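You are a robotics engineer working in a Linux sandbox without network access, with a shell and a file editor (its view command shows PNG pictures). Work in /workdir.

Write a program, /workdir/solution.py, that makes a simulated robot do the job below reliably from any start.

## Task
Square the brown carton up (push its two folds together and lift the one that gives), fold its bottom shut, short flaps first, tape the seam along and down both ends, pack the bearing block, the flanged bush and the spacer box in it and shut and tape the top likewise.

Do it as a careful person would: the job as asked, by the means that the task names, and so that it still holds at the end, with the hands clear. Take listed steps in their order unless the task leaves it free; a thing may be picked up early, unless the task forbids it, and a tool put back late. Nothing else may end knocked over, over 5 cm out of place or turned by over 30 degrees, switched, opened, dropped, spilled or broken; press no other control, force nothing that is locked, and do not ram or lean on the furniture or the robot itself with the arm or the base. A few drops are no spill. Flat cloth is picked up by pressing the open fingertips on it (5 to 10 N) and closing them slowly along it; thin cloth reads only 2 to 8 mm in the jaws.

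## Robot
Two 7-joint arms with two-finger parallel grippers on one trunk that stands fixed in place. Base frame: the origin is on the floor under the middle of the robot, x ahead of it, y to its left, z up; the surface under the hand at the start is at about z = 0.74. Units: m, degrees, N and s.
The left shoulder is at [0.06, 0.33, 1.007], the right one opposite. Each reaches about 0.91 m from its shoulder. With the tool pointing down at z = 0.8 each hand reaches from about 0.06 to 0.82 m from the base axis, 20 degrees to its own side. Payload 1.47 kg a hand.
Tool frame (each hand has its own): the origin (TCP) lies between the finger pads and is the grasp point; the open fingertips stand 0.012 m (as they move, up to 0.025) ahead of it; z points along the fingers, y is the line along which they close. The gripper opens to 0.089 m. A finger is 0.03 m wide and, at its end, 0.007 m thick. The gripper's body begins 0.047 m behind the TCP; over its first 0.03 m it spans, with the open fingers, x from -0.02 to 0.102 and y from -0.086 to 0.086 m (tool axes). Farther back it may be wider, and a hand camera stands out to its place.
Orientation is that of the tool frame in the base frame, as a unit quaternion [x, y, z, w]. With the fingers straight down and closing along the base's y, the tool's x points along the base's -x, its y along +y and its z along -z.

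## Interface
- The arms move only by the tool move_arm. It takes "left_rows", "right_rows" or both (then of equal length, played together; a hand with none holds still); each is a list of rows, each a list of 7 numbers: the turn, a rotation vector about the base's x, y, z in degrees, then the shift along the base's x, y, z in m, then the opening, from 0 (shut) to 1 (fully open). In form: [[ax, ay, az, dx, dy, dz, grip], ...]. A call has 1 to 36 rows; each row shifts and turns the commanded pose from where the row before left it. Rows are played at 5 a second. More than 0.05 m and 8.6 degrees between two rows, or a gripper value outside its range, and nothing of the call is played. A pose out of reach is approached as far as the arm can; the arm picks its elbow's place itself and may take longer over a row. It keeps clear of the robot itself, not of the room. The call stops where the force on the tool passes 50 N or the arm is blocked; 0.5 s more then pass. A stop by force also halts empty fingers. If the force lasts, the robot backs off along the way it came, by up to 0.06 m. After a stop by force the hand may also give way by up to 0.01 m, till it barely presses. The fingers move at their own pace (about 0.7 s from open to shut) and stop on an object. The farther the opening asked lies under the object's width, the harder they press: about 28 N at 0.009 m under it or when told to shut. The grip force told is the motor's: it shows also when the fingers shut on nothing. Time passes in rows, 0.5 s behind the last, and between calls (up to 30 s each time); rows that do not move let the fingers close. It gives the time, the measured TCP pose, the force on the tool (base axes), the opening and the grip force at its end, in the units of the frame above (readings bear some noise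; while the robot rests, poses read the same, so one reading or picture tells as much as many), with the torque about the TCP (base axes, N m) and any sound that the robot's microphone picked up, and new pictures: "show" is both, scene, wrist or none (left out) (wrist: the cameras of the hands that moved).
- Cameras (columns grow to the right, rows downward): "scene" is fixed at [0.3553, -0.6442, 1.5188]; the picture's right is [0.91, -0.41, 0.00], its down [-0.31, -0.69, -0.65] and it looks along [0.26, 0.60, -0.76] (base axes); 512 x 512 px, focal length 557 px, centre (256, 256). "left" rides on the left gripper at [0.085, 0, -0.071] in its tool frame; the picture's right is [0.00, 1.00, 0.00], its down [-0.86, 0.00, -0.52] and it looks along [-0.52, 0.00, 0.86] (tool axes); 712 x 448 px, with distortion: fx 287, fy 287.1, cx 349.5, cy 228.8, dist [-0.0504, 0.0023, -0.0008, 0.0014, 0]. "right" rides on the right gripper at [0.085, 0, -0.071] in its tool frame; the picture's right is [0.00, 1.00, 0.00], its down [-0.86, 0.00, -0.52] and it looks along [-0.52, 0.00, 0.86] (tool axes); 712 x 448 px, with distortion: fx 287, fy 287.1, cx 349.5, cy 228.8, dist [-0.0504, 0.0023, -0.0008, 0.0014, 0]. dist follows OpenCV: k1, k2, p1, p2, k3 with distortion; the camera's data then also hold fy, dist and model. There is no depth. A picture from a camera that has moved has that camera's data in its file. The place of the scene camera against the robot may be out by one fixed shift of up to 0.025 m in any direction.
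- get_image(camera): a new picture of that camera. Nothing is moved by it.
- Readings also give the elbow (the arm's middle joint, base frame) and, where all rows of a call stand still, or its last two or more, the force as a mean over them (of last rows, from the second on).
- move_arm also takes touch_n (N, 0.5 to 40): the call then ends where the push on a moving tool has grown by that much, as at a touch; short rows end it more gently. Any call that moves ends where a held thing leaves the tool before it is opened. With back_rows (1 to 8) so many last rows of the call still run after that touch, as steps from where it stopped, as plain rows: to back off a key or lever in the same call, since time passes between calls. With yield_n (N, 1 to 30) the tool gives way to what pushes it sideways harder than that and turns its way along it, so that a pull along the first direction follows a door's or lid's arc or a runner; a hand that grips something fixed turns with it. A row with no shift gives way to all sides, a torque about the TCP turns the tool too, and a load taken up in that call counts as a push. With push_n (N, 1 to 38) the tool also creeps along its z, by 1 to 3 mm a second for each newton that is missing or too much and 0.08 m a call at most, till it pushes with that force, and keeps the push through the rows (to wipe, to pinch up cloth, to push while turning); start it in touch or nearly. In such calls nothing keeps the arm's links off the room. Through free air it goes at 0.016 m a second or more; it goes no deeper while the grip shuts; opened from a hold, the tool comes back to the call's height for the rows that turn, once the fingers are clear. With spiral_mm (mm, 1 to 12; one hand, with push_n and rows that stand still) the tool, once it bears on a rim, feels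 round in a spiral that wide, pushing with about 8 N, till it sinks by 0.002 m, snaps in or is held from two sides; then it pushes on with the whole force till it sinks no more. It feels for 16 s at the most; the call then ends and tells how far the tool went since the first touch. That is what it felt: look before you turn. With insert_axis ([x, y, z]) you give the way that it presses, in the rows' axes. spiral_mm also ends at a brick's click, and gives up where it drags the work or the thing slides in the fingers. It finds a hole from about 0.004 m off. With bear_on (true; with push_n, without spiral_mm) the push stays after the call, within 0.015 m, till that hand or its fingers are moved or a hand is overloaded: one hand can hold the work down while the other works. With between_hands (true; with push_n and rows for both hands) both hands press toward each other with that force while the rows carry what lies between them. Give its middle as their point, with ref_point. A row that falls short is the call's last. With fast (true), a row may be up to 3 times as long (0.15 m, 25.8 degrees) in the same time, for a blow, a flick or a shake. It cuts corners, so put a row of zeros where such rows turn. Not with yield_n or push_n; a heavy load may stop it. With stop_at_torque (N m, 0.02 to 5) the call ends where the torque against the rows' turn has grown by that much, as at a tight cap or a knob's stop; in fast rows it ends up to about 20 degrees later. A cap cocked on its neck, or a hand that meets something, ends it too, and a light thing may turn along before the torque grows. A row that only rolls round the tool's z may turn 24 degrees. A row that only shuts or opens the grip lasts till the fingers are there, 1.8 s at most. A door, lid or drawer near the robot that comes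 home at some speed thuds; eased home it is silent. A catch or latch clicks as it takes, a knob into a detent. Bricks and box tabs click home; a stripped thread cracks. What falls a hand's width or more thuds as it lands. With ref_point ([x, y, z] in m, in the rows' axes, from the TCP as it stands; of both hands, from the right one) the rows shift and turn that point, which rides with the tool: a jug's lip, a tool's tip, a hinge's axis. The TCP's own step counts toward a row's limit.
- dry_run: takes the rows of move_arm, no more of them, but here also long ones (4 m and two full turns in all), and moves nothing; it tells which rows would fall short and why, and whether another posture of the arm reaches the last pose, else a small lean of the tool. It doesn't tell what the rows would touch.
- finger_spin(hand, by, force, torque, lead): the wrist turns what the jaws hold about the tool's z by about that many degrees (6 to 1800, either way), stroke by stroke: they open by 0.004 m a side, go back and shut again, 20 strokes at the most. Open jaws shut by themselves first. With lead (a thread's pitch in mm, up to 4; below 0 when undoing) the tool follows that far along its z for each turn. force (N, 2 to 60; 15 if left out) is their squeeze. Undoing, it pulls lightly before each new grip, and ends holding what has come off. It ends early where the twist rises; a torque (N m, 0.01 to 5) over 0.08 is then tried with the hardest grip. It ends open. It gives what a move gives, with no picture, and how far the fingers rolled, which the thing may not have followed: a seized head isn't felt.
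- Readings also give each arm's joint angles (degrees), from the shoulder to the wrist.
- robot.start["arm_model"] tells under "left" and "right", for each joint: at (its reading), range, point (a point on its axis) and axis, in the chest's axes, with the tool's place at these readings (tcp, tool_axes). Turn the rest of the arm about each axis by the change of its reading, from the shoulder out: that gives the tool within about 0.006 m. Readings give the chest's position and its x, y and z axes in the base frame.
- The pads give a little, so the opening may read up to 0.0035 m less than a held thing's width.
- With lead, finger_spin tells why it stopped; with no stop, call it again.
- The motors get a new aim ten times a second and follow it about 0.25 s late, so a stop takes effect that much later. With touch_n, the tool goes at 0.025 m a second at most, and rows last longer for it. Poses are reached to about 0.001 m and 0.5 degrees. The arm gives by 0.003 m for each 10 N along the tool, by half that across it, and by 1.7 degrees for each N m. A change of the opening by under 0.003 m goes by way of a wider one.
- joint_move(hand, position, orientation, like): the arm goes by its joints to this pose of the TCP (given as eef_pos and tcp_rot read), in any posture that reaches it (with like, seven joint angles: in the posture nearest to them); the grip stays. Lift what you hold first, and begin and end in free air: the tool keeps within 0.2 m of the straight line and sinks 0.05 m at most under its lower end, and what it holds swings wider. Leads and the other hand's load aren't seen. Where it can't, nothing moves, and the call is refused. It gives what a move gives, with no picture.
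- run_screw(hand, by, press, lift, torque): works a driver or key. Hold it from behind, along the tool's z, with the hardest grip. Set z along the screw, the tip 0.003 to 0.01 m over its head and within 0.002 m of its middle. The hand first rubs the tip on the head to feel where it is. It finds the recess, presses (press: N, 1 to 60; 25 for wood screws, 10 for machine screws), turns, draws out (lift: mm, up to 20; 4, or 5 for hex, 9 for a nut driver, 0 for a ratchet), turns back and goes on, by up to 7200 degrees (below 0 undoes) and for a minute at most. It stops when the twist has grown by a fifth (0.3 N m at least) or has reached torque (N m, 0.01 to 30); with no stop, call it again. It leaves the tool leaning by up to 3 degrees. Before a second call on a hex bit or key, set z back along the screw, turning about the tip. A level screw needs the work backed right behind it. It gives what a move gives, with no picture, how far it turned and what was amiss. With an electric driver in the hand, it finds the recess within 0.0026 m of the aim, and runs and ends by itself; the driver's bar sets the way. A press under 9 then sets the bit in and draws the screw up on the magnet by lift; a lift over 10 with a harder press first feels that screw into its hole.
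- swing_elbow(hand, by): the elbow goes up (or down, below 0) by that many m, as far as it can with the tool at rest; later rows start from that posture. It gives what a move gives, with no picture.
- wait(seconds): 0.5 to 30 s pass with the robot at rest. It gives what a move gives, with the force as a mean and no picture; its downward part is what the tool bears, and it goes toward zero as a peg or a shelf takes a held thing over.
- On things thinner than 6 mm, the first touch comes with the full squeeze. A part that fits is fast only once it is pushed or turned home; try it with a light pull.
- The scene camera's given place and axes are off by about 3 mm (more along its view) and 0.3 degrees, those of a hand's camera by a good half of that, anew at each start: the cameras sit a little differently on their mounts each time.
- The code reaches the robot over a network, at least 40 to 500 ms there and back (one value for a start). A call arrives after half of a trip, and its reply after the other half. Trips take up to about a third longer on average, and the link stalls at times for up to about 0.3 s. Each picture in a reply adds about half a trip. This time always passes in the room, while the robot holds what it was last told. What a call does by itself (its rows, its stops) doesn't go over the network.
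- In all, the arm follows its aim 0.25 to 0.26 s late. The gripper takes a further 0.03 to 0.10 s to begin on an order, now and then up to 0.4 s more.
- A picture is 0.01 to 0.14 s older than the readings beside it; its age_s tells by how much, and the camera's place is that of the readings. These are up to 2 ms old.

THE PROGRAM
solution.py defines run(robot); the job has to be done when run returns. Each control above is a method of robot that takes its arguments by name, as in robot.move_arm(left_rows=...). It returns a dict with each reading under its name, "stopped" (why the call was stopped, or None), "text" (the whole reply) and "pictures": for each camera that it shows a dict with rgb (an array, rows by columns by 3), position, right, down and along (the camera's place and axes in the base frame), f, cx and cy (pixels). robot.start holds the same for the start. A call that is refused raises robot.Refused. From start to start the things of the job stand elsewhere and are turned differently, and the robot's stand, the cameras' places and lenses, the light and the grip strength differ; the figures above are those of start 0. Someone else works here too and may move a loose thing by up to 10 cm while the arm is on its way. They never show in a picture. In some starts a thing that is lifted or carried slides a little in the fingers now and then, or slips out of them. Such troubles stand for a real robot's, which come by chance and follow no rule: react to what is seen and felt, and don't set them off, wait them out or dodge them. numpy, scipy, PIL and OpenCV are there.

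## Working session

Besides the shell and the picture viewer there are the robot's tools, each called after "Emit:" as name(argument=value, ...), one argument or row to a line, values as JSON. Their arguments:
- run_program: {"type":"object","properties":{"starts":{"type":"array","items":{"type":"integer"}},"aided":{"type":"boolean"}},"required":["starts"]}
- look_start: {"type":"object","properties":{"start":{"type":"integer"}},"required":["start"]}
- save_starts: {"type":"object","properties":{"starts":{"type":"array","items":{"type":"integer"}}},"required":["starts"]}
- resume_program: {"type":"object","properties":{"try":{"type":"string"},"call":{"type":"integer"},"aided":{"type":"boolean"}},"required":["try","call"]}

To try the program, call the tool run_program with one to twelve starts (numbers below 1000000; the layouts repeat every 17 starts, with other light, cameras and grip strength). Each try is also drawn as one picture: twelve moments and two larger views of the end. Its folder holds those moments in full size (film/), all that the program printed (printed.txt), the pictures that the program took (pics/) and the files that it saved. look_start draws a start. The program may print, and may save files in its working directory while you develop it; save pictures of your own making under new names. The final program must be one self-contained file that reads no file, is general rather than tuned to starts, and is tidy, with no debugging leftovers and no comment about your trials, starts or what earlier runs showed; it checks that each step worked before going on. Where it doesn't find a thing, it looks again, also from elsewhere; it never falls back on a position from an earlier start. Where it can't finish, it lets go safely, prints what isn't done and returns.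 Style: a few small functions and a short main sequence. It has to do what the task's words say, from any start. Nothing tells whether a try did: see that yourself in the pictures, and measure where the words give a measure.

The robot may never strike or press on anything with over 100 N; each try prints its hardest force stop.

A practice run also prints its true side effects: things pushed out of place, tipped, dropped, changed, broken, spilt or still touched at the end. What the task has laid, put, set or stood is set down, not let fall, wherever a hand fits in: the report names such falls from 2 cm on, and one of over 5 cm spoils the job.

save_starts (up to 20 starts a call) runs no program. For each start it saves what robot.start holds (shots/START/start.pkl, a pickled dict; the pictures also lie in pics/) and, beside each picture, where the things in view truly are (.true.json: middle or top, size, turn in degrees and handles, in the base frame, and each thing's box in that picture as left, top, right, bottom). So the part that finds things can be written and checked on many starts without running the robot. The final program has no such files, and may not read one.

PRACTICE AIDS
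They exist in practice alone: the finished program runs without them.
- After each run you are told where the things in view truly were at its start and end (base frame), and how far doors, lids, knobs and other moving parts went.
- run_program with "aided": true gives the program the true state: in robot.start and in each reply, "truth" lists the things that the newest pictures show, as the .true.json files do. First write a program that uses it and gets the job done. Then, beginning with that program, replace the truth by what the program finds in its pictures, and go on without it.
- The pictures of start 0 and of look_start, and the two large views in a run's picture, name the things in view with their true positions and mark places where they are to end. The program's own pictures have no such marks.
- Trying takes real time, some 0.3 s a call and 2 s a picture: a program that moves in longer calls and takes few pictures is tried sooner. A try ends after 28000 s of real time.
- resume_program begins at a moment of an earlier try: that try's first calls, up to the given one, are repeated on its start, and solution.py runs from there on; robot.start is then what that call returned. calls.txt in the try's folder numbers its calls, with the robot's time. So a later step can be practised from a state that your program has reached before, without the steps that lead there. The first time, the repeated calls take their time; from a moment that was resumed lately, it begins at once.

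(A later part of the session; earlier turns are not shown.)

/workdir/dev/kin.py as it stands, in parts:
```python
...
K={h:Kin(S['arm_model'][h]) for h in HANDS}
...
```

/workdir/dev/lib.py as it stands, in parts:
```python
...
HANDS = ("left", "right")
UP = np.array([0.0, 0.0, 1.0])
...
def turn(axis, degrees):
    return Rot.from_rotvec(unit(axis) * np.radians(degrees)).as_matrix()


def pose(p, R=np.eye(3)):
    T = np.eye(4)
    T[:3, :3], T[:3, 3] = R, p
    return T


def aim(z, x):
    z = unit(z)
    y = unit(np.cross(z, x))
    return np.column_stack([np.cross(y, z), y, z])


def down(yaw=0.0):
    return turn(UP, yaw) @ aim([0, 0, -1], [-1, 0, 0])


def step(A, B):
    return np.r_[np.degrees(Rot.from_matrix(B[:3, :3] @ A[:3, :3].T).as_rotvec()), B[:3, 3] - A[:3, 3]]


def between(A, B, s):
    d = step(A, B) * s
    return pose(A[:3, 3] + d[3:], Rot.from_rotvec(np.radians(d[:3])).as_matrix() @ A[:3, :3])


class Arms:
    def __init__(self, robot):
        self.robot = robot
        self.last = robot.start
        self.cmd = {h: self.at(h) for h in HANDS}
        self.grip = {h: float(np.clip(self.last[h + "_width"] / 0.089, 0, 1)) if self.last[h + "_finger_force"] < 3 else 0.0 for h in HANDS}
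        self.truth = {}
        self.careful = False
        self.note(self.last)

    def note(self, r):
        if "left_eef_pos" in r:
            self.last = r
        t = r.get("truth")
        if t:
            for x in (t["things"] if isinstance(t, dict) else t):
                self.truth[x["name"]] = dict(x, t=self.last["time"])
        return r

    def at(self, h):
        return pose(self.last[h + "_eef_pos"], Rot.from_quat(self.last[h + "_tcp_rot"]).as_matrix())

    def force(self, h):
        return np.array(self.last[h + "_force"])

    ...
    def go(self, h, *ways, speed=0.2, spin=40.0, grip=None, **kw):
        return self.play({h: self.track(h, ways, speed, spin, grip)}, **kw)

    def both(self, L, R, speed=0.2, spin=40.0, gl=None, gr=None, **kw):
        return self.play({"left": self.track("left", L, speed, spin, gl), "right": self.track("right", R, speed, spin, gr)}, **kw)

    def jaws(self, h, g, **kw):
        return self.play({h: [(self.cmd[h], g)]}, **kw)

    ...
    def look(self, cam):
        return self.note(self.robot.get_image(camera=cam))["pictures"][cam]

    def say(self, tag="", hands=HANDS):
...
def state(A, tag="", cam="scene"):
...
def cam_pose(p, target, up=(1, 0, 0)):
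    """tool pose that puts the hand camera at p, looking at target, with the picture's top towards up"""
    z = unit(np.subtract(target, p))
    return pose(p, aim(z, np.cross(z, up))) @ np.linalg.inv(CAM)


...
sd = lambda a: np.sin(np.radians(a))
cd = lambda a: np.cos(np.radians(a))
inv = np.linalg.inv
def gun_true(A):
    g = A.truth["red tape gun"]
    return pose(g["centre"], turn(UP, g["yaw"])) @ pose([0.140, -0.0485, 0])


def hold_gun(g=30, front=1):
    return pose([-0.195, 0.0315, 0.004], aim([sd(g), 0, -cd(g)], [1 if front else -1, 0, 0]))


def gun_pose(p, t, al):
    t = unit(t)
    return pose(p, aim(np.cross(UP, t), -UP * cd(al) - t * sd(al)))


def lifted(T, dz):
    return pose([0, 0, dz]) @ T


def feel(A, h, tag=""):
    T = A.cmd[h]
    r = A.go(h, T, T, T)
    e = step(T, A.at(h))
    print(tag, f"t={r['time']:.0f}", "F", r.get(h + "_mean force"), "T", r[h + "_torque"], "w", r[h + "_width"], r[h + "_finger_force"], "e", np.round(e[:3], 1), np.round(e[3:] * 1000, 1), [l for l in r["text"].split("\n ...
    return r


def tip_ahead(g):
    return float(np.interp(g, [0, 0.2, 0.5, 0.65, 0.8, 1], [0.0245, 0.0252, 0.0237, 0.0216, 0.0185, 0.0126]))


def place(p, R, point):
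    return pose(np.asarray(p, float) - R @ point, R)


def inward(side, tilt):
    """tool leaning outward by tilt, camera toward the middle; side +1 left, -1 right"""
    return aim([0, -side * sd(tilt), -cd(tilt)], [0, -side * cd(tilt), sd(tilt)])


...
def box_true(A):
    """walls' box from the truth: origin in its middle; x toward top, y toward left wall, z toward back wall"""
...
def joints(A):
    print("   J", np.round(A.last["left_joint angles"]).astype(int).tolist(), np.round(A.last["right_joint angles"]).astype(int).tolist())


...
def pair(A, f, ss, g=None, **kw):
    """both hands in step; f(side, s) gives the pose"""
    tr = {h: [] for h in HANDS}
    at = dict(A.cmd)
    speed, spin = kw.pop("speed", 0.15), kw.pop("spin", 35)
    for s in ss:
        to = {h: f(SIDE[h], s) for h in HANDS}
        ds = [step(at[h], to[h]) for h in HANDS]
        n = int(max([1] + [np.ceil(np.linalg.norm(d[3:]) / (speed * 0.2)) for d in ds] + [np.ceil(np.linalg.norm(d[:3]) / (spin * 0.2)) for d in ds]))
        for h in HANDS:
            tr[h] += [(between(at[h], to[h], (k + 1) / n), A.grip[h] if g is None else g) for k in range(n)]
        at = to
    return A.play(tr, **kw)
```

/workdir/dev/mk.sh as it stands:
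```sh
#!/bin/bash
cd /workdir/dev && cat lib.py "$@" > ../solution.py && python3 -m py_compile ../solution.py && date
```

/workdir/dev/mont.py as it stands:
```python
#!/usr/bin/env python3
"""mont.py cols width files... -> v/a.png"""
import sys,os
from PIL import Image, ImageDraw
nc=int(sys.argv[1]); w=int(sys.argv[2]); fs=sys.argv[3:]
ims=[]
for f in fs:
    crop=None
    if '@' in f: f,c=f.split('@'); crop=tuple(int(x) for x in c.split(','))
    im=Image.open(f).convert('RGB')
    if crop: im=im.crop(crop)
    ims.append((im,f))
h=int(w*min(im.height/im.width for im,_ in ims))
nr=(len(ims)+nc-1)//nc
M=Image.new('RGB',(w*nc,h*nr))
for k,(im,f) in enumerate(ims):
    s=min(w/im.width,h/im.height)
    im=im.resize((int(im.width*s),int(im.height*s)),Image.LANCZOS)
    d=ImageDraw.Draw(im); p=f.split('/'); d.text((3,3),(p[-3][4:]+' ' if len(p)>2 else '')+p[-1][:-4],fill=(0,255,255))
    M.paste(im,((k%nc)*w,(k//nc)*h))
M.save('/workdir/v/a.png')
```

```bash
cd /workdir/dev; tail -1 ../runs/018_start5/calls.txt; cat >> lib.py <<'E'


def hinge(B, yaw):
    """flap's hinge frame (y outward, z up); yaw 0, 180 short flaps; 90, -90 long flaps"""
    return B @ pose([0, 0, 0], turn(UP, yaw)) @ pose([0, 0.1, 0.047] if yaw % 180 == 0 else [0, 0.075, 0.0505])


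def folding(a, tilt=25, dz=None, x=0.0):
    R = inward(1, tilt)
    d, n = np.array([0, -sd(a), cd(a)]), np.array([0, cd(a), sd(a)])
    p = 0.0035 * n + 0.075 * d - 0.015 * (R[:, 0] if a < 90 - tilt else d) + [x, 0, np.interp(a, [30, 60], [-0.004, 0]) if dz is None else dz]
    return place(p, R, [-0.015, 0, 0.0245])


def upright_true(A):
    T = box_true(A)
    y = T[:3, 1] * (1 if T[:3, 1] @ [-1, 1, 0] > 0 else -1)
    return pose(T[:3, 3], aim(UP, np.cross(y, UP)))
E
cat > e10.py <<'E'

def run(robot):
    A = Arms(robot)
    A.grip = dict(left=0.6, right=0.6)
    B = pose([0.5605, -0.0205, 0.8655], turn(UP, 1))
    H = hinge(B, 180)
    A.both([pose([0.5, 0.25, 1.05], down(180))], [lifted(A.cmd["right"], 0.1), H @ folding(0, dz=0.03)], gl=1, gr=0); joints(A)
    A.go("right", H @ folding(0, dz=0.005)); A.go("right", H @ folding(0), speed=0.03); feel(A, "right")
    lo = 0
    for a in (10, 30, 60, 88, 95, 102, 110, 120):
        r = A.go("right", *[H @ folding(b) for b in np.linspace(lo, a, 2 + (a - lo) // 5)]); state(A, f"at {a}", "right")
        lo = a
        if a > 80 and np.linalg.norm(A.force("right")) > 8:
            break
    A.go("right", *[H @ folding(b, dz=0) for b in np.arange(lo, 40, -5)], H @ folding(30, dz=0.04)); state(A, "back", "right")
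    B = upright_true(A); print(B)
    G = pose([-0.0768, 0, 0.0505 + 0.065], down(90))
    A.go("right", lifted(B @ G, 0.06), grip=0.4); joints(A)
    A.go("right", B @ G, speed=0.1); A.jaws("right", 0); A.say()
    B1 = pose([0.55, -0.06, 0.8655], turn(UP, 70))
    A.go("right", *[between(B, B1, s) @ G for s in np.linspace(0, 1, 15)]); A.say(); joints(A)
    A.jaws("right", 0.3); A.go("right", lifted(B1 @ G, 0.08)); state(A, "turned", "right"); A.look("left"); print(upright_true(A))
E
./mk.sh e10.py
```

```text
99 171.3 s get_image
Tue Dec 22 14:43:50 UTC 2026
```

Emit:
resume_program(
  try="018_start5",
  call=99,
  aided=true,
)

```text
start 5: the program ran to its end; ended at 206 s after 30 calls; force stops 0; side effects: none; picture: runs/019_start5/film.png
truly, at the start (base frame, m): brown carton middle [0.63, 0.005, 0.742], turned -90.0 degrees; bearing block middle [0.682, 0.145, 0.753], turned 7.0 degrees; brown carton inside top [0.585, 0.005, 0.818], turned -90.0 degrees; flanged bush middle [0.753, 0.316, 0.755], turned 25.0 degrees; spacer box middle [0.827, 0.238, 0.755], turned -4.0 degrees; brown carton back bottom flap middle [0.541, -0.145, 0.751], turned to 0.0 degrees (shut 90.0, open 0.0); brown carton right bottom flap middle [0.545, -0.17, 0.744], turned to -0.0 degrees (shut 90.0, open 0.0); brown carton front bottom flap middle [0.541, 0.005, 0.742], turned to 0.0 degrees (shut 90.0, open 0.0); brown carton left bottom flap middle [0.545, 0.03, 0.748], turned to 0.0 degrees (shut 90.0, open 0.0); brown carton back wall middle [0.63, -0.145, 0.751], turned to 178.0 degrees (shut 90.0, open 0.0); brown carton right wall middle [0.63, -0.17, 0.744], turned to 2.0 degrees (shut 90.0, open 0.0); brown carton left wall middle [0.63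, 0.03, 0.748], turned to 2.0 degrees (shut 90.0, open 0.0); brown carton back top flap middle [0.719, -0.145, 0.751], turned to 0.0 degrees (shut 90.0, open 0.0); brown carton front top flap middle [0.719, 0.005, 0.742], turned to 0.0 degrees (shut 90.0, open 0.0); brown carton left top flap middle [0.715, 0.03, 0.748], turned to 0.0 degrees (shut 90.0, open 0.0); red tape gun middle [0.634, -0.406, 0.769], turned 10.0 degrees
truly, at the end (base frame, m): brown carton middle [0.485, -0.02, 0.866], turned -103.0 degrees; bearing block middle [0.5, 0.361, 0.753], turned 7.0 degrees; brown carton inside top [0.56, -0.036, 0.911], turned -103.0 degrees; flanged bush middle [0.753, 0.316, 0.755], turned 25.0 degrees; spacer box middle [0.827, 0.238, 0.755], turned -4.0 degrees; brown carton front bottom flap middle [0.485, -0.019, 0.955], turned to -0.4 degrees (shut 90.0, open 0.0); brown carton right bottom flap middle [0.546, -0.107, 0.931], turned to 62.6 degrees (shut 90.0, open 0.0); brown carton left bottom flap middle [0.573, 0.03, 0.937], turned to 52.3 degrees (shut 90.0, open 0.0); brown carton back bottom flap middle [0.634, -0.062, 0.955], turned to -1.4 degrees (shut 90.0, open 0.0); brown carton right wall middle [0.537, -0.14, 0.866], turned to 86.5 degrees (shut 90.0, open 0.0); brown carton left wall middle [0.581, 0.059, 0.866], turned to 86.5 degrees (shut 90.0, open 0.0); brown carton back wall middle [0.633, -0.062, 0.866], turned to 93.5 degrees (shut 90.0, open 0.0); brown carton front top flap middle [0.486, -0.02, 0.778], turned to 1.2 degrees (shut 90.0, open 0.0); brown carton right top flap middle [0.536, -0.14, 0.782], turned to -0.0 degrees (shut 90.0, open 0.0); brown carton left top flap middle [0.581, 0.059, 0.782], turned to 0.0 degrees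 (shut 90.0, open 0.0); brown carton back top flap middle [0.632, -0.062, 0.778], turned to 1.0 degrees (shut 90.0, open 0.0)
truly, parts that move: brown carton back bottom flap turns from 90 (shut) to 0 (open) degrees: 0 at the start, -1.5 to 0 on the way, -1.4 at the end; brown carton right bottom flap turns from 90 (shut) to 0 (open) degrees: -0 at the start, -0 to 117.5 on the way, 62.6 at the end; brown carton front bottom flap turns from 90 (shut) to 0 (open) degrees: 0 at the start, -0.9 to 2.3 on the way, -0.4 at the end; brown carton left bottom flap turns from 90 (shut) to 0 (open) degrees: 0 at the start, 0 to 52.4 on the way, 52.3 at the end; brown carton back wall turns from 90 (shut) to 0 (open) degrees: 178 at the start, 91.3 to 178 on the way, 93.5 at the end; brown carton right wall turns from 90 (shut) to 0 (open) degrees: 2 at the start, 2 to 88.7 on the way, 86.5 at the end; brown carton left wall turns from 90 (shut) to 0 (open) degrees: 2 at the start, 2 to 88.7 on the way, 86.5 at the end; brown carton back top flap turns from 90 (shut) to 0 (open) degrees: 0 at the start, -0.5 to 1.3 on the way, 1 at the end
0.6 0.0 | top 0.0 -0.0 -0.4 1.3 | [0.486, -0.017, 0.866] yaw -89.0 tilt 90 | F [1.7, -0.9, 0.3] [-0.4, -0.6, 9.8]
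## at 30 t=181 walls L/R/B 86.3 86.3 93.7 | bot LRFB 52.4 30.0 -0.6 0.0 | top 0.0 -0.0 0.9 0.0 | [0.484, -0.017, 0.866] yaw -89.0 tilt 90 | F [-0.9, 0.0, -0.4] [0.8, -0.7, 6.5]
## at 60 t=183 walls L/R/B 86.4 86.4 93.6 | bot LRFB 52.4 58.2 -0.6 -1.1 | top 0.0 -0.0 2.4 -0.5 | [0.481, -0.016, 0.866] yaw -89.0 tilt 90 | F [-0.5, -0.3, 0.2] [-0.2, 0.3, 2.6]
## at 88 t=186 walls L/R/B 87.4 87.4 92.6 | bot LRFB 52.4 84.9 -0.6 -1.5 | top 0.0 -0.0 1.4 -0.1 | [0.482, -0.016, 0.866] yaw -89.0 tilt 90 | F [0.1, 0.3, 0.3] [1.1, 1.1, 3.7]
## at 95 t=187 walls L/R/B 87.4 87.4 92.6 | bot LRFB 52.4 92.7 -0.6 -1.5 | top 0.0 -0.0 1.6 -0.2 | [0.482, -0.017, 0.866] yaw -89.0 tilt 90 | F [0.2, 1.2, 0.1] [1.7, -0.5, 2.7]
## at 102 t=188 walls L/R/B 87.4 87.4 92.6 | bot LRFB 52.4 99.5 -0.6 -1.5 | top 0.0 -0.0 1.7 0.2 | [0.482, -0.017, 0.866] yaw -90.0 tilt 90 | F [0.1, 0.2, 0.5] [0.1, 0.1, 2.7]
## at 110 t=190 walls L/R/B 87.3 87.3 92.7 | bot LRFB 52.4 107.9 -0.6 -1.5 | top 0.0 -0.0 1.9 0.1 | [0.481, -0.017, 0.866] yaw -90.0 tilt 90 | F [0.0, 0.0, 0.0] [0.3, -0.2, 3.4]
## at 120 t=191 walls L/R/B 87.1 87.1 92.9 | bot LRFB 52.4 117.5 -0.6 -1.4 | top 0.0 -0.0 1.6 0.5 | [0.481, -0.017, 0.866] yaw -89.0 tilt 90 | F [-0.6, 0.0, -0.3] [1.0, 0.3, 2.1]
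## back t=196 walls L/R/B 87.4 87.4 92.6 | bot LRFB 52.3 94.5 -0.6 -1.4 | top 0.0 -0.0 1.4 0.4 | [0.48, -0.018, 0.866] yaw -90.0 tilt 90 | F [-0.9, -0.2, 0.1] [0.2, 0.4, -0.3]
[[ 0.9999  0.011   0.      0.5565]
 [-0.011   0.9999  0.     -0.021 ]
 [ 0.     -0.      1.      0.8663]
 [ 0.      0.      0.      1.    ]]
   J [110, 22, -112, 109, 20, 80, -6] [-6, 89, 135, 85, -89, 135, -176]
 t=203.0 | l p=[0.5003 0.2497 1.0502] e=[ 0.3 -0.3  0.2] ea=0.3 F=[0.3, 0.5, 0.5] w=0.0886 | r p=[ 0.4843 -0.0266  0.9811] e=[ 4.6 -6.4 -0.7] ea=14.3 F=[0.2, -0.9, 0.0] w=0.0036
 t=204.0 | l p=[0.5003 0.2497 1.0502] e=[ 0.3 -0.3  0.2] ea=0.3 F=[0.1, -0.3, -0.4] w=0.0886 | r p=[ 0.4845 -0.0276  0.9807] e=[-39.2 104.6  -0.3] ea=83.7 F=[-0.6, -0.3, -0.1] w=0.0036
   J [110, 22, -112, 109, 20, 80, -6] [-11, 96, 130, 94, -91, 131, -175]
## turned t=206 walls L/R/B 86.5 86.5 93.5 | bot LRFB 52.3 62.6 -0.4 -1.4 | top 0.0 -0.0 1.2 1.0 | [0.485, -0.02, 0.866] yaw -103.0 tilt 90 | F [0.8, -0.1, 0.0] [-0.5, 0.6, 1.1]
[[ 0.9711  0.2386  0.      0.5588]
 [-0.2386  0.9711  0.     -0.0408]
 [ 0.     -0.      1.      0.8663]
 [ 0.      0.      0.      1.    ]]
```

```bash
cd /workdir/dev; awk '$2>194 && $2<199' ../runs/019_start5/calls.txt; python3 -c "
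from kin import *
print(np.degrees(K['right'].lim).round().tolist()); print(np.degrees(K['left'].lim).round().tolist())"
python3 - <<'E'
s=open('lib.py').read()
i=s.index('def between'); j=s.index('class Arms')
s=s[:i]+'''def between(A, B, s):
    d = step(A, B) * s
    return pose(A[:3, 3] + d[3:], Rot.from_rotvec(np.radians(d[:3])).as_matrix() @ A[:3, :3])


def wrist(T):
    """lean of the tool (rotation vector) and its roll from the neutral wrist"""
    axis = np.cross(-UP, T[:3, 2])
    lean = axis * np.arccos(np.clip(-T[2, 2], -1, 1)) / max(np.linalg.norm(axis), 1e-9)
    x = Rot.from_rotvec(-lean).apply(T[:3, 0].copy())
    return np.r_[lean, np.degrees(np.arctan2(x[1], x[0])), T[:3, 3]]


def blend(A, B, s):
    w = wrist(A) * (1 - s) + wrist(B) * s
    return pose(w[4:], Rot.from_rotvec(w[:3]).as_matrix() @ down(180 + w[3]))


def rows_needed(A, B, speed, spin):
    d = wrist(B) - wrist(A)
    return int(max(1, np.ceil(np.linalg.norm(d[4:]) / (speed * 0.2) - 1e-6), np.ceil(max(np.linalg.norm(step(blend(A, B, s), blend(A, B, s + 0.05))[:3]) for s in (0, 0.475, 0.95)) * 20 / (spin * 0.2) - 1e-6)))


'''+s[j:]
s=s.replace('''            d = step(A, B)
            n = int(max(1, np.ceil(np.linalg.norm(d[3:]) / (speed * 0.2) - 1e-6), np.ceil(np.linalg.norm(d[:3]) / (spin * 0.2) - 1e-6)))
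            out += [(between(''','''            n = rows_needed(A, B, speed, spin)
            out += [(blend(''')
s=s.replace('''        ds = [step(at[h], to[h]) for h in HANDS]
        n = int(max([1] + [np.ceil(np.linalg.norm(d[3:]) / (speed * 0.2)) for d in ds] + [np.ceil(np.linalg.norm(d[:3]) / (spin * 0.2)) for d in ds]))
''','''        n = max(rows_needed(at[h], to[h], speed, spin) for h in HANDS)
''').replace('tr[h] += [(between(','tr[h] += [(blend(')
i=s.index('def folding'); j=s.index('def upright_true')
s=s[:i]+'''def outward(tilt):
    """leaning toward +y, the camera on that side"""
    return aim([0, -sd(tilt), -cd(tilt)], Y)


def folding(a, tilt=25, dz=None, x=0.0):
    R = outward(tilt)
    d, n = np.array([0, -sd(a), cd(a)]), np.array([0, cd(a), sd(a)])
    p = 0.0035 * n + 0.075 * d - 0.015 * (-R[:, 0] if a < 90 - tilt else d) + [x, 0, np.interp(a, [30, 60], [-0.004, 0]) if dz is None else dz]
    return place(p, R, [0.015, 0, 0.0245])


'''+s[j:]
open('lib.py','w').write(s)
E
cat > e11.py <<'E'

def run(robot):
    A = Arms(robot)
    A.grip = dict(left=1, right=0)
    B = pose([0.5565, -0.021, 0.8655], turn(UP, 0))
    H = hinge(B, 0)
    A.go("right", pose([0.45, -0.25, 1.08], down(180)))
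    A.go("left", H @ folding(30, dz=0.05), grip=0); joints(A)
    tl = lambda a: np.interp(a, [60, 120], [25, 10])
    A.go("left", *[H @ folding(b, tl(b), dz=0) for b in list(range(40, 126, 5)) + list(range(120, 45, -10))], H @ folding(40, dz=0.06)); state(A, "left short", "left")
    B = upright_true(A); print(B)
    G = pose([-0.0768, 0, 0.0505 + 0.065], down(90))
    A.both([pose([0.5, 0.25, 1.08], down(180))], [lifted(B @ G, 0.08)], gr=0.4, gl=1); joints(A)
    A.go("right", B @ G, speed=0.1); A.jaws("right", 0); A.say()
    B1 = pose([0.55, -0.06, 0.8655], turn(UP, 70))
    A.go("right", *[between(B, B1, s) @ G for s in np.linspace(0, 1, 15)]); A.say(); joints(A)
    A.jaws("right", 0.3); A.go("right", lifted(B1 @ G, 0.06)); state(A, "turned", "right")
    B = upright_true(A); print(B); B[2, 3] = 0.8655
    H = hinge(B, 90)
    tl = lambda a: np.interp(a, [0, 50, 90], [30, 50, 25])
    A.go("right", H @ folding(0, tl(0), dz=0.02), grip=0)
    hold = lambda dz: B @ place([0.025, 0, 0.0505 + dz], down(180), [0, 0, tip_ahead(1)])
    A.go("left", hold(0.11), hold(0.05)); A.go("left", hold(-0.002), speed=0.06); A.say(); joints(A); state(A, "held", "left")
    A.go("right", H @ folding(0, tl(0)), speed=0.05)
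    A.go("right", *[H @ folding(b, tl(b)) for b in range(0, 51, 5)]); A.say(); state(A, "50", "right"); joints(A)
    A.go("left", hold(0.11), B @ pose([0.1, 0, 0]) @ inv(B) @ hold(0.12))
    A.go("right", *[H @ folding(b, tl(b)) for b in range(50, 96, 5)]); state(A, "95", "right")
    A.go("right", *[H @ folding(b, 25, dz=0) for b in range(90, 30, -10)], H @ pose([0, 0.1, 0]) @ folding(0, dz=0.05)); state(A, "first", "right")
    H = hinge(B, -90)
    A.go("left", H @ folding(0, dz=0.02), grip=0); A.go("left", H @ folding(0), speed=0.05); A.say()
    A.go("left", *[H @ folding(b) for b in range(0, 96, 5)]); state(A, "95", "left"); joints(A)
    A.go("left", *[H @ folding(b, 25, dz=0) for b in range(90, 30, -10)], H @ folding(0, dz=0.05)); state(A, "second", "left")
    print(upright_true(A)); A.look("right")
E
./mk.sh e11.py
```

```text
120 195.5 s move_arm
121 195.6 s get_image
[[-175.0, 175.0], [-116.0, 118.0], [-175.0, 175.0], [-3.0, 181.0], [-175.0, 175.0], [-95.0, 178.0], [-175.0, 175.0]]
[[-175.0, 175.0], [-116.0, 118.0], [-175.0, 175.0], [-3.0, 181.0], [-175.0, 175.0], [-95.0, 178.0], [-175.0, 175.0]]
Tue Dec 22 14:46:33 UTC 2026
```

Emit:
resume_program(
  try="019_start5",
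  call=121,
  aided=true,
)

```text
start 5: the program ran to its end; ended at 252 s after 30 calls; force stops 0; side effects: none; picture: runs/020_start5/film.png
truly, at the start (base frame, m): brown carton middle [0.63, 0.005, 0.742], turned -90.0 degrees; bearing block middle [0.682, 0.145, 0.753], turned 7.0 degrees; brown carton inside top [0.585, 0.005, 0.818], turned -90.0 degrees; flanged bush middle [0.753, 0.316, 0.755], turned 25.0 degrees; spacer box middle [0.827, 0.238, 0.755], turned -4.0 degrees; brown carton back bottom flap middle [0.541, -0.145, 0.751], turned to 0.0 degrees (shut 90.0, open 0.0); brown carton right bottom flap middle [0.545, -0.17, 0.744], turned to -0.0 degrees (shut 90.0, open 0.0); brown carton front bottom flap middle [0.541, 0.005, 0.742], turned to 0.0 degrees (shut 90.0, open 0.0); brown carton left bottom flap middle [0.545, 0.03, 0.748], turned to 0.0 degrees (shut 90.0, open 0.0); brown carton back wall middle [0.63, -0.145, 0.751], turned to 178.0 degrees (shut 90.0, open 0.0); brown carton right wall middle [0.63, -0.17, 0.744], turned to 2.0 degrees (shut 90.0, open 0.0); brown carton left wall middle [0.63, 0.03, 0.748], turned to 2.0 degrees (shut 90.0, open 0.0); brown carton back top flap middle [0.719, -0.145, 0.751], turned to 0.0 degrees (shut 90.0, open 0.0); brown carton front top flap middle [0.719, 0.005, 0.742], turned to 0.0 degrees (shut 90.0, open 0.0); brown carton left top flap middle [0.715, 0.03, 0.748], turned to 0.0 degrees (shut 90.0, open 0.0); red tape gun middle [0.634, -0.406, 0.769], turned 10.0 degrees
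truly, at the end (base frame, m): brown carton middle [0.526, -0.132, 0.866], turned -20.0 degrees; bearing block middle [0.5, 0.361, 0.753], turned 7.0 degrees; flanged bush middle [0.753, 0.316, 0.755], turned 25.0 degrees; spacer box middle [0.827, 0.238, 0.755], turned -4.0 degrees; brown carton back bottom flap middle [0.571, -0.013, 0.944], turned to 44.7 degrees (shut 90.0, open 0.0); brown carton front bottom flap middle [0.534, -0.11, 0.947], turned to 37.4 degrees (shut 90.0, open 0.0); brown carton left bottom flap middle [0.493, -0.039, 0.916], turned to 86.5 degrees (shut 90.0, open 0.0); brown carton right bottom flap middle [0.613, -0.081, 0.915], turned to 87.1 degrees (shut 90.0, open 0.0); brown carton back wall middle [0.58, 0.012, 0.866], turned to 90.8 degrees (shut 90.0, open 0.0); brown carton left wall middle [0.457, -0.025, 0.866], turned to 89.2 degrees (shut 90.0, open 0.0); brown carton right wall middle [0.649, -0.094, 0.866], turned to 89.2 degrees (shut 90.0, open 0.0); brown carton back top flap middle [0.58, 0.012, 0.778], turned to 0.3 degrees (shut 90.0, open 0.0); brown carton front top flap middle [0.526, -0.131, 0.778], turned to 0.5 degrees (shut 90.0, open 0.0); brown carton left top flap middle [0.457, -0.025, 0.782], turned to 0.0 degrees (shut 90.0, open 0.0); brown carton right top flap middle [0.649, -0.095, 0.782], turned to -0.0 degrees (shut 90.0, open 0.0); red tape gun middle [0.634, -0.406, 0.769], turned 10.0 degrees
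truly, parts that move: brown carton back bottom flap turns from 90 (shut) to 0 (open) degrees: 0 at the start, -1.5 to 90.3 on the way, 44.7 at the end; brown carton right bottom flap turns from 90 (shut) to 0 (open) degrees: -0 at the start, -0 to 117.5 on the way, 87.1 at the end; brown carton front bottom flap turns from 90 (shut) to 0 (open) degrees: 0 at the start, -1.4 to 90.3 on the way, 37.4 at the end; brown carton left bottom flap turns from 90 (shut) to 0 (open) degrees: 0 at the start, 0 to 90 on the way, 86.5 at the end; brown carton back wall turns from 90 (shut) to 0 (open) degrees: 178 at the start, 90.3 to 178 on the way, 90.8 at the end; brown carton right wall turns from 90 (shut) to 0 (open) degrees: 2 at the start, 2 to 89.7 on the way, 89.2 at the end; brown carton left wall turns from 90 (shut) to 0 (open) degrees: 2 at the start, 2 to 89.7 on the way, 89.2 at the end; brown carton back top flap turns from 90 (shut) to 0 (open) degrees: 0 at the start, -0.5 to 3.6 on the way, 0.3 at the end
0035
 t=218.3 | l p=[0.5006 0.2508 1.0802] e=[0.6 0.8 0.2] ea=0.3 F=[-0.3, 0.2, -0.1] w=0.0889 | r p=[ 0.5225 -0.1336  0.9827] e=[-1.2 -1.4  1.7] ea=0.3 F=[-1.3, -0.3, 2.0] w=0.0035
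   J [111, 20, -113, 104, 18, 84, -5] [-121, -7, 142, 108, 4, 67, 40]
## turned t=221 walls L/R/B 87.4 87.4 92.6 | bot LRFB 79.4 62.4 0.0 -1.4 | top 0.0 -0.0 -0.0 0.7 | [0.519, -0.132, 0.866] yaw -20.0 tilt 90 | F [-0.1, 0.6, 0.3] [0.6, 0.0, -1.2]
[[ 0.362  -0.9322  0.      0.5485]
 [ 0.9322  0.362   0.     -0.0615]
 [-0.      0.      1.      0.8663]
 [ 0.      0.      0.      1.    ]]
 t=229.4 | l p=[ 0.5585 -0.0362  0.9293] e=[0.9 2.  2.7] ea=0.2 F=[-1.3, -0.4, 4.7] w=0.0894 | r p=[ 0.515  -0.1469  1.0318] e=[-0.6 -0.8 -0.4] ea=0.1 F=[0.2, -0.2, -0.2] w=0.0
   J [79, 53, -71, 78, 49, 82, 79] [-125, 13, 141, 125, 21, 49, 115]
## held t=229 walls L/R/B 87.4 87.4 92.6 | bot LRFB 87.6 87.6 -0.0 -1.4 | top 0.0 -0.0 0.5 0.2 | [0.519, -0.133, 0.866] yaw -20.0 tilt 90 | F [-1.3, -0.4, 4.7] [0.2, -0.2, -0.2]
 t=233.6 | l p=[ 0.5591 -0.036   0.9287] e=[1.5 2.2 2.1] ea=0.2 F=[1.0, 1.4, 3.0] w=0.0887 | r p=[ 0.5343 -0.102   0.9854] e=[ 0.4 -2.8  2.2] ea=0.1 F=[-2.2, -2.4, 5.3] w=0.0
## 50 t=234 walls L/R/B 88.0 88.0 92.0 | bot LRFB 88.5 88.4 45.6 -1.4 | top 0.0 -0.0 -1.1 2.9 | [0.522, -0.13, 0.866] yaw -20.0 tilt 90 | F [1.0, 1.4, 3.0] [-2.2, -2.4, 5.3]
   J [79, 53, -71, 78, 49, 82, 79] [-116, 6, 132, 131, 65, 38, 78]
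## 95 t=238 walls L/R/B 87.6 87.6 92.4 | bot LRFB 89.9 89.9 90.3 -1.4 | top 0.0 -0.0 -0.4 3.0 | [0.523, -0.127, 0.866] yaw -20.0 tilt 90 | F [0.5, 0.5, 0.7] [-0.8, -0.4, 6.3]
## first t=241 walls L/R/B 87.4 87.4 92.6 | bot LRFB 88.6 83.8 43.8 -1.3 | top 0.0 -0.0 0.3 2.1 | [0.522, -0.128, 0.866] yaw -20.0 tilt 90 | F [-0.3, -0.1, -0.5] [-0.4, 0.0, 0.5]
 t=244.6 | l p=[0.5811 0.0235 1.0168] e=[0.4 2.2 7.6] ea=0.5 F=[-2.8, 1.7, 12.0] w=0.0003 | r p=[ 0.4783 -0.2383  1.0629] e=[-1.8 -0.8 -0.3] ea=0.2 F=[0.2, 0.2, 0.0] w=0.0
## 95 t=249 walls L/R/B 89.7 89.7 90.3 | bot LRFB 90.0 90.0 37.4 90.3 | top 0.0 -0.0 0.5 -0.0 | [0.527, -0.133, 0.866] yaw -20.0 tilt 90 | F [0.3, 0.0, 6.0] [-0.7, -0.1, 0.4]
   J [71, 44, -63, 84, 64, 84, 70] [-126, 28, 136, 126, 2, 61, 122]
## second t=252 walls L/R/B 89.2 89.2 90.8 | bot LRFB 86.5 87.1 37.4 44.7 | top 0.0 -0.0 0.5 0.3 | [0.526, -0.132, 0.866] yaw -20.0 tilt 90 | F [0.3, 0.3, -0.3] [0.3, -0.3, -0.5]
[[ 0.3447 -0.9387  0.      0.553 ]
 [ 0.9387  0.3447  0.     -0.0599]
 [-0.      0.      1.      0.8663]
 [ 0.      0.      0.      1.    ]]
```

```bash
cd /workdir; cat > dev/p.sh <<'E'
#!/bin/bash
# p.sh [n]: head of the newest run's printed output
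d=$(ls -d /workdir/runs/* | tail -1); echo $d; head -c -${1:-1500} $d/printed.txt | cut -c1-260; echo; tail -1 $d/calls.txt
E
chmod +x dev/p.sh; dev/p.sh
```

```text
/workdir/runs/020_start5
   J [83, 31, -82, 93, 56, 85, 85] [-112, 24, 135, 114, -17, 84, 27]
## left short t=209 walls L/R/B 87.4 87.4 92.6 | bot LRFB 86.9 62.4 -1.4 -1.4 | top 0.0 -0.0 0.7 0.7 | [0.483, -0.017, 0.866] yaw -90.0 tilt 90 | F [0.7, 0.1, -0.7] [0.1, -0.9, -0.2]
[[ 0.9998  0.0197  0.      0.5595]
 [-0.0197  0.9998  0.     -0.0205]
 [ 0.     -0.      1.      0.8663]
 [ 0.      0.      0.      1.    ]]
   J [111, 20, -113, 104, 18, 84, -5] [-112, -11, 144, 90, 7, 82, 123]
 t=214.7 | l p=[0.5007 0.2508 1.0802] e=[0.7 0.8 0.2] ea=0.3 F=[0.4, 0.3, -0.7] w=0.0889 | r p=[ 0.4825 -0.0206  0.9827] e=[-0.2 -1.6  0.9] ea=0.4 F=[-0.2, 0.6, -0.6] w=0.0035
 t=218.3 | l p=[0.5006 0.2508 1.0802] e=[0.6 0.8 0.2] ea=0.3 F=[-0.3, 0.2, -0.1] w=0.0889 | r p=[ 0.5225 -0.1336  0.9827] e=[-1.2 -1.4  1.7] ea=0.3 F=[-1.3, -0.3, 2.0] w=0.0035
   J [111, 20, -113, 104, 18, 84, -5] [-121, -7, 142, 108, 4, 67, 40]
## turned t=221 walls L/R/B 87.4 87.4 92.6 | bot LRFB 79.4 62.4 0.0 -1.4 | top 0.0 -0.0 -0.0 0.7 | [0.519, -0.132, 0.866] yaw -20.0 tilt 90 | F [-0.1, 0.6, 0.3] [0.6, 0.0, -1.2]
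[[ 0.362  -0.9322  0.      0.5485]
 [ 0.9322  0.362   0.     -0.0615]
 [-0.      0.      1.      0.8663]
 [ 0.      0.      0.      1.    ]]
 t=229.4 | l p=[ 0.5585 -0.0362  0.9293] e=[0.9 2.  2.7] ea=0.2 F=[-1.3, -0.4, 4.7] w=0.0894 | r p=[ 0.515  -0.1469  1.0318] e=[-0.6 -0.8 -0.4] ea=0.1 F=[0.2, -0.2, -0.2] w=0.0
   J [79, 53, -71, 78, 49, 82, 79] [-125, 13, 141, 125, 21, 49, 115]
## held t=229 walls L/R/B 87.4 87.4 92.6 | bot LRFB 87.6 87.6 -0.0 -1.4 | top 0.0 -0.0 0.5 0.2 | [0.519, -0.133, 0.866] yaw -20.0 tilt 90 | F [-1.3, -0.4, 4.7] [0.2, -0.2, -0.2]
 t=23

151 252.2 s get_image
```

```bash
cd /workdir/dev; cat > e12.py <<'E'
B = pose([0.553, -0.0599, 0.8655], turn(UP, 69.8))


def roller(y, z, al):
    return B @ gun_pose([0, y, z], Y, al) @ hold_gun()


def hold1(dz):
    return B @ place([0, 0.08, 0.054 + dz], outward(30), [0.015, 0, tip_ahead(1)])
E
cat > e12a.py <<'E'

def run(robot):
    A = Arms(robot)
    A.grip = dict(left=0, right=0)
    A.look("right")
    G = gun_true(A) @ hold_gun()
    A.both([hold1(0.12)], [lifted(G, 0.2), lifted(G, 0.06)], gl=1, gr=0.5); joints(A)
    A.go("right", G, speed=0.1); A.jaws("right", 0); A.say()
    A.go("right", lifted(G, 0.3)); feel(A, "right")
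    A.go("left", hold1(0.06)); A.go("left", hold1(-0.006), speed=0.06); feel(A, "left"); state(A, "shut", "left")
    A.go("right", roller(-0.14, 0.1, 0)); feel(A, "right"); joints(A)
    A.go("right", roller(-0.13, 0.005, 0)); feel(A, "right"); joints(A); state(A, "ready", "left"); A.look("scene")
    for y in (-0.116, -0.112, -0.108):
        A.go("right", roller(y, 0.005, 0), speed=0.03); feel(A, "right", f"y {y}")
    for z in (0.02, 0.035, 0.047):
        A.go("right", roller(y, z, 0), speed=0.03); feel(A, "right", f"z {z}")
    for y, z in ((-0.106, 0.056), (-0.098, 0.061), (-0.085, 0.062), (-0.05, 0.062), (0, 0.062)):
        A.go("right", roller(y, z, 0), speed=0.03); feel(A, "right", f"yz {y} {z}")
    state(A, "mid", "left"); A.look("scene")
E
./mk.sh e12.py e12a.py
```

```text
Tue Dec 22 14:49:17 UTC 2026
```

Emit:
resume_program(
  try="020_start5",
  call=151,
  aided=true,
)

```text
start 5: the program ran to its end; ended at 304 s after 40 calls; force stops 0; side effects: carton back bottom is still touched; carton front bottom is still touched; tape gun is still touched; picture: runs/021_start5/film.png
truly, at the start (base frame, m): brown carton middle [0.63, 0.005, 0.742], turned -90.0 degrees; bearing block middle [0.682, 0.145, 0.753], turned 7.0 degrees; brown carton inside top [0.585, 0.005, 0.818], turned -90.0 degrees; flanged bush middle [0.753, 0.316, 0.755], turned 25.0 degrees; spacer box middle [0.827, 0.238, 0.755], turned -4.0 degrees; brown carton back bottom flap middle [0.541, -0.145, 0.751], turned to 0.0 degrees (shut 90.0, open 0.0); brown carton right bottom flap middle [0.545, -0.17, 0.744], turned to -0.0 degrees (shut 90.0, open 0.0); brown carton front bottom flap middle [0.541, 0.005, 0.742], turned to 0.0 degrees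 (shut 90.0, open 0.0); brown carton left bottom flap middle [0.545, 0.03, 0.748], turned to 0.0 degrees (shut 90.0, open 0.0); brown carton back wall middle [0.63, -0.145, 0.751], turned to 178.0 degrees (shut 90.0, open 0.0); brown carton right wall middle [0.63, -0.17, 0.744], turned to 2.0 degrees (shut 90.0, open 0.0); brown carton left wall middle [0.63, 0.03, 0.748], turned to 2.0 degrees (shut 90.0, open 0.0); brown carton back top flap middle [0.719, -0.145, 0.751], turned to 0.0 degrees (shut 90.0, open 0.0); brown carton front top flap middle [0.719, 0.005, 0.742], turned to 0.0 degrees (shut 90.0, open 0.0); brown carton left top flap middle [0.715, 0.03, 0.748], turned to 0.0 degrees (shut 90.0, open 0.0); red tape gun middle [0.634, -0.406, 0.769], turned 10.0 degrees
truly, at the end (base frame, m): brown carton middle [0.494, -0.132, 0.866], turned -27.0 degrees; bearing block middle [0.5, 0.361, 0.753], turned 7.0 degrees; brown carton inside top [0.529, -0.064, 0.911], turned -27.0 degrees; flanged bush middle [0.753, 0.316, 0.755], turned 25.0 degrees; spacer box middle [0.827, 0.238, 0.755], turned -4.0 degrees; brown carton left bottom flap middle [0.47, -0.032, 0.913], turned to 89.7 degrees (shut 90.0, open 0.0); brown carton back bottom flap middle [0.541, -0.026, 0.917], turned to 89.7 degrees (shut 90.0, open 0.0); brown carton front bottom flap middle [0.512, -0.098, 0.919], turned to 86.8 degrees (shut 90.0, open 0.0); brown carton left wall middle [0.436, -0.016, 0.866], turned to 92.4 degrees (shut 90.0, open 0.0); red tape gun middle [0.619, -0.085, 1.08], turned -25.0 degrees; brown carton back wall middle [0.559, 0.008, 0.866], turned to 87.6 degrees (shut 90.0, open 0.0); brown carton right bottom flap middle [0.582, -0.093, 0.913], turned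 to 89.7 degrees (shut 90.0, open 0.0); brown carton left top flap middle [0.436, -0.016, 0.781], turned to -0.0 degrees (shut 90.0, open 0.0); brown carton right wall middle [0.617, -0.108, 0.866], turned to 92.4 degrees (shut 90.0, open 0.0); brown carton front top flap middle [0.495, -0.132, 0.778], turned to 0.8 degrees (shut 90.0, open 0.0); brown carton right top flap middle [0.617, -0.109, 0.782], turned to 0.0 degrees (shut 90.0, open 0.0)
truly, parts that move: brown carton back bottom flap turns from 90 (shut) to 0 (open) degrees: 0 at the start, -1.4 to 90.3 on the way, 89.7 at the end; brown carton right bottom flap turns from 90 (shut) to 0 (open) degrees: -0 at the start, -0 to 94.5 on the way, 89.7 at the end; brown carton front bottom flap turns from 90 (shut) to 0 (open) degrees: 0 at the start, -1.4 to 90.3 on the way, 86.8 at the end; brown carton left bottom flap turns from 90 (shut) to 0 (open) degrees: 0 at the start, 0 to 90 on the way, 89.7 at the end; brown carton back wall turns from 90 (shut) to 0 (open) degrees: 178 at the start, 87.6 to 178 on the way, 87.6 at the end; brown carton right wall turns from 90 (shut) to 0 (open) degrees: 2 at the start, 2 to 92.4 on the way, 92.4 at the end; brown carton left wall turns from 90 (shut) to 0 (open) degrees: 2 at the start, 2 to 92.4 on the way, 92.4 at the end; brown carton back top flap turns from 90 (shut) to 0 (open) degrees: 0 at the start, 0 to 3.6 on the way, 0.3 at the end
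, 0.7, 0.0] w=0.0886 | r p=[ 0.5832 -0.4321  0.7715] e=[ 0.4  0.2 -1.5] ea=0.2 F=[0.7, 0.3, -1.1] w=0.0222
 t=265 F [-0.11, 0.11, -4.23] T [-0.18, 0.31, -0.02] w 0.0222 28.2 e [-0.1 -0.4  0.2] [-2.5 -2.8 -0.8] []
 t=269 F [1.44, -0.93, 10.84] T [0.04, 0.07, -0.04] w 0.0911 5.4 e [-0.4 -0.3 -0.2] [ 2.  -0.4  7.4] []
## shut t=269 walls L/R/B 89.7 89.7 90.3 | bot LRFB 89.2 89.2 81.4 81.7 | top 0.0 -0.0 1.0 0.2 | [0.525, -0.132, 0.867] yaw -20.0 tilt 90 | F [2.0, -0.7, 11.4] [-0.1, 0.4, -3.3]
 t=274 F [0.29, -0.31, -3.83] T [0.0, 0.08, 0.0] w 0.0222 27.9 e [-0.5  0.2  0. ] [1.3 0.6 0.8] []
   J [123, 64, -95, 122, 77, 52, 156] [-42, 38, 70, 80, 17, 48, 113]
 t=277 F [-0.02, 0.03, -4.1] T [0.0, 0.11, 0.0] w 0.0222 28.3 e [-0.5  0.2  0. ] [0.9 0.5 0.6] []
   J [123, 64, -95, 122, 77, 52, 156] [-46, 42, 71, 95, 19, 37, 105]
## ready t=277 walls L/R/B 89.6 89.6 90.4 | bot LRFB 89.2 89.2 81.7 82.0 | top 0.0 ? 0.9 0.3 | [0.525, -0.132, 0.867] yaw -20.0 tilt 90 | F [1.1, -0.2, 10.3] [-1.3, 0.3, -4.1]
y -0.116 t=280 F [0.06, -0.04, -4.3] T [-0.04, 0.1, 0.02] w 0.0222 27.8 e [-0.5  0.2  0. ] [ 0.4 -0.4  0.1] []
y -0.112 t=282 F [2.12, -1.0, -3.84] T [-0.16, -0.35, -0.03] w 0.0222 28.2 e [-0.8 -0.7 -0. ] [ 0.5 -0.7  0.6] []
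y -0.108 t=284 F [3.37, -1.22, -3.91] T [-0.25, -0.6, -0.1] w 0.0222 27.6 e [-1.  -1.2 -0.2] [ 0.7 -2.1  1.2] []
   TEXT: heard: rip
z 0.02 t=286 F [3.22, -1.73, -4.23] T [-0.26, -0.53, -0.05] w 0.0222 27.8 e [-0.9 -1.  -0. ] [ 1.  -1.2  1.1] []
z 0.035 t=288 F [2.94, -1.17, -4.65] T [-0.22, -0.49, -0.06] w 0.0222 28.1 e [-1.  -0.9 -0.1] [ 1.2 -0.3  0.3] []
z 0.047 t=290 F [2.84, -1.03, -4.45] T [-0.23, -0.49, -0.05] w 0.0222 27.9 e [-1.  -0.9 -0.1] [ 1.1 -0.5  0.6] []
yz -0.106 0.056 t=293 F [2.71, -1.17, -3.17] T [-0.22, -0.38, -0.03] w 0.0222 28.1 e [-0.8 -0.9  0. ] [2.5 0.1 1.9] []
yz -0.098 0.061 t=295 F [4.28, -1.58, -1.77] T [-0.3, -0.71, -0.02] w 0.0222 28.1 e [-1.  -1.5 -0.1] [ 2.5 -1.1  2.7] []
yz -0.085 0.062 t=297 F [7.54, -2.31, -1.59] T [-0.4, -1.4, -0.12] w 0.0231 27.7 e [-1.2 -2.8 -0.4] [ 4.1 -2.9  4.1] []
yz -0.05 0.062 t=300 F [8.56, -2.33, -1.26] T [-0.4, -1.66, -0.04] w 0.0287 27.9 e [-1.3 -3.3 -0.4] [ 5.5 -3.2  4.8] []
   TEXT: heard: snap, rip
yz 0 0.062 t=304 F [4.04, -0.92, 1.28] T [-0.23, -0.78, 0.06] w 0.0361 28.3 e [-1.  -1.8  0. ] [ 1.7 -0.5  5.8] []
## mid t=304 walls L/R/B 92.4 92.4 87.6 | bot LRFB 89.7 89.7 86.8 89.7 | top -0.0 ? 0.8 0.3 | [0.494, -0.132, 0.866] yaw -27.0 tilt 90 | F [-2.2, -0.4, 6.5] [4.0, -0.5, 1.2]
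```

```bash
cd /workdir; dev/p.sh 2300; d=$(ls -d runs/* | tail -1); python3 dev/mont.py 3 600 $(ls $d/pics/*.png | tail -5)
```

```text
/workdir/runs/021_start5
   J [123, 59, -108, 112, 63, 64, 163] [-81, 36, 62, 131, -66, 12, 22]
 t=259.7 | l p=[ 0.4853 -0.0345  1.0584] e=[1.1 0.1 0.5] ea=0.3 F=[0.2, 0.7, 0.0] w=0.0886 | r p=[ 0.5832 -0.4321  0.7715] e=[ 0.4  0.2 -1.5] ea=0.2 F=[0.7, 0.3, -1.1] w=0.0222
 t=265 F [-0.11, 0.11, -4.23] T [-0.18, 0.31, -0.02] w 0.0222 28.2 e [-0.1 -0.4  0.2] [-2.5 -

191 304.1 s get_image
```

View /workdir/v/a.png

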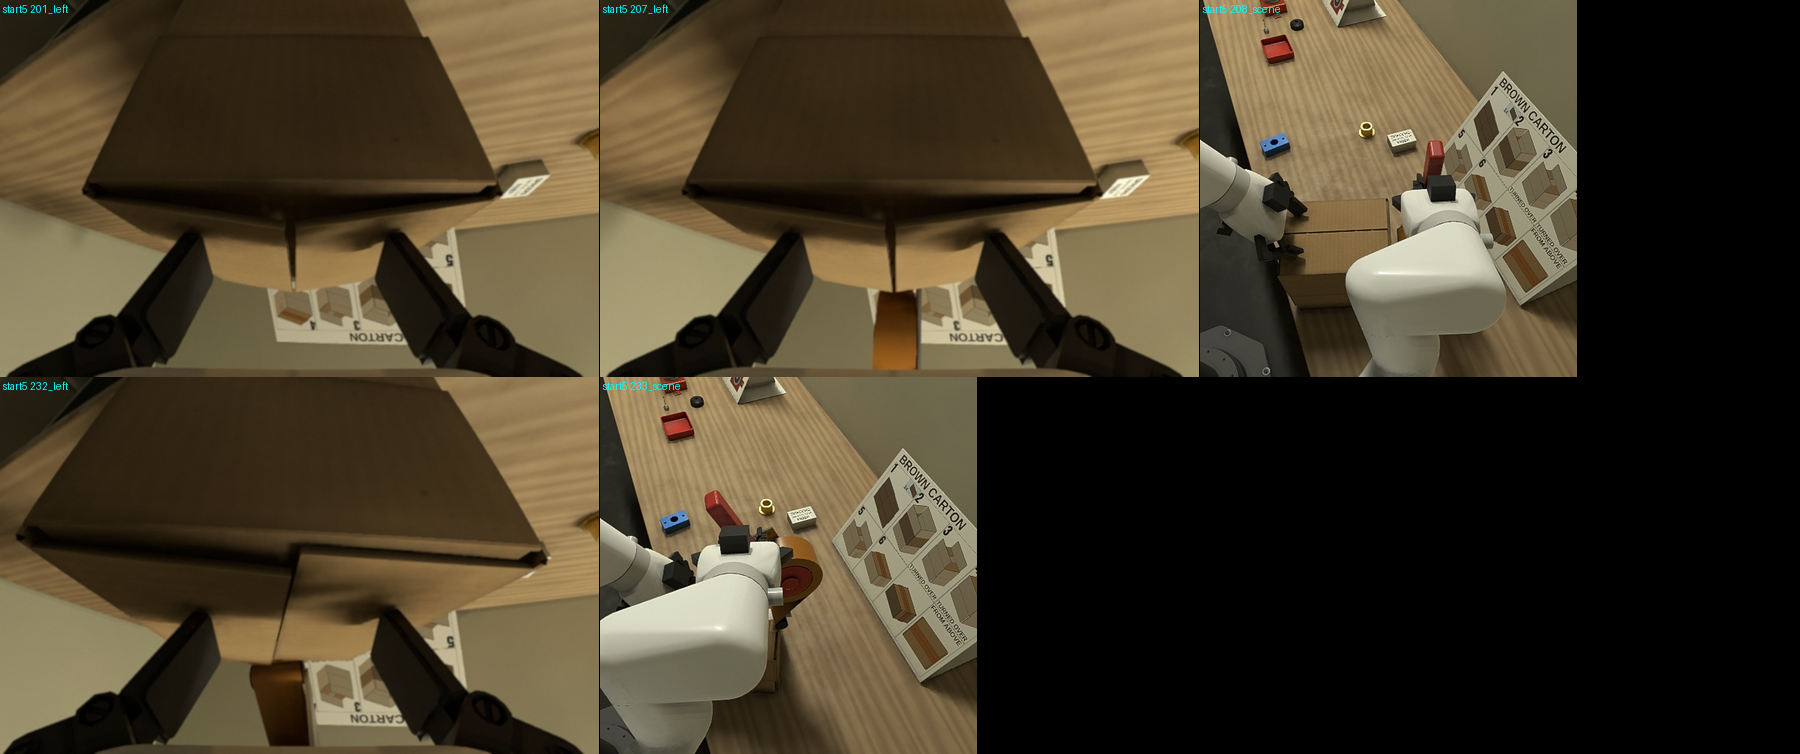

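```bash
cd /workdir/dev; awk '$2>276.5 && $2<279' ../runs/021_start5/calls.txt; cat > e12b.py <<'E'

def run(robot):
    A = Arms(robot)
    A.grip = dict(left=1, right=0)
    A.go("left", hold1(0.004), grip=0.5); A.go("left", hold1(-0.008), speed=0.03); feel(A, "left"); state(A, "shut", "left")
    A.go("right", roller(-0.109, 0.0, 0), speed=0.03); feel(A, "right")
    for y, z in ((-0.109, 0.047), (-0.106, 0.056), (-0.098, 0.063), (-0.085, 0.063), (-0.05, 0.062), (0.0, 0.062)):
        A.go("right", roller(y, z, 0), speed=0.03); feel(A, "right", f"yz {y} {z}")
    state(A, "mid", "left")
    A.go("left", hold1(0.03), speed=0.03); state(A, "let go", "left"); feel(A, "right")
    c = B @ [0.2, 0.03, 0.2, 1]
    A.go("left", B @ pose([0.1, 0.05, 0.03]) @ inv(B) @ hold1(0.03), cam_pose(c[:3], (B @ [0, -0.02, 0.07, 1])[:3], UP), grip=1); joints(A); state(A, "look", "left")
E
./mk.sh e12.py e12b.py
```

```text
165 276.8 s move_arm
166 276.9 s get_image
167 277.1 s get_image
168 278.3 s move_arm
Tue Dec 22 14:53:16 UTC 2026
```

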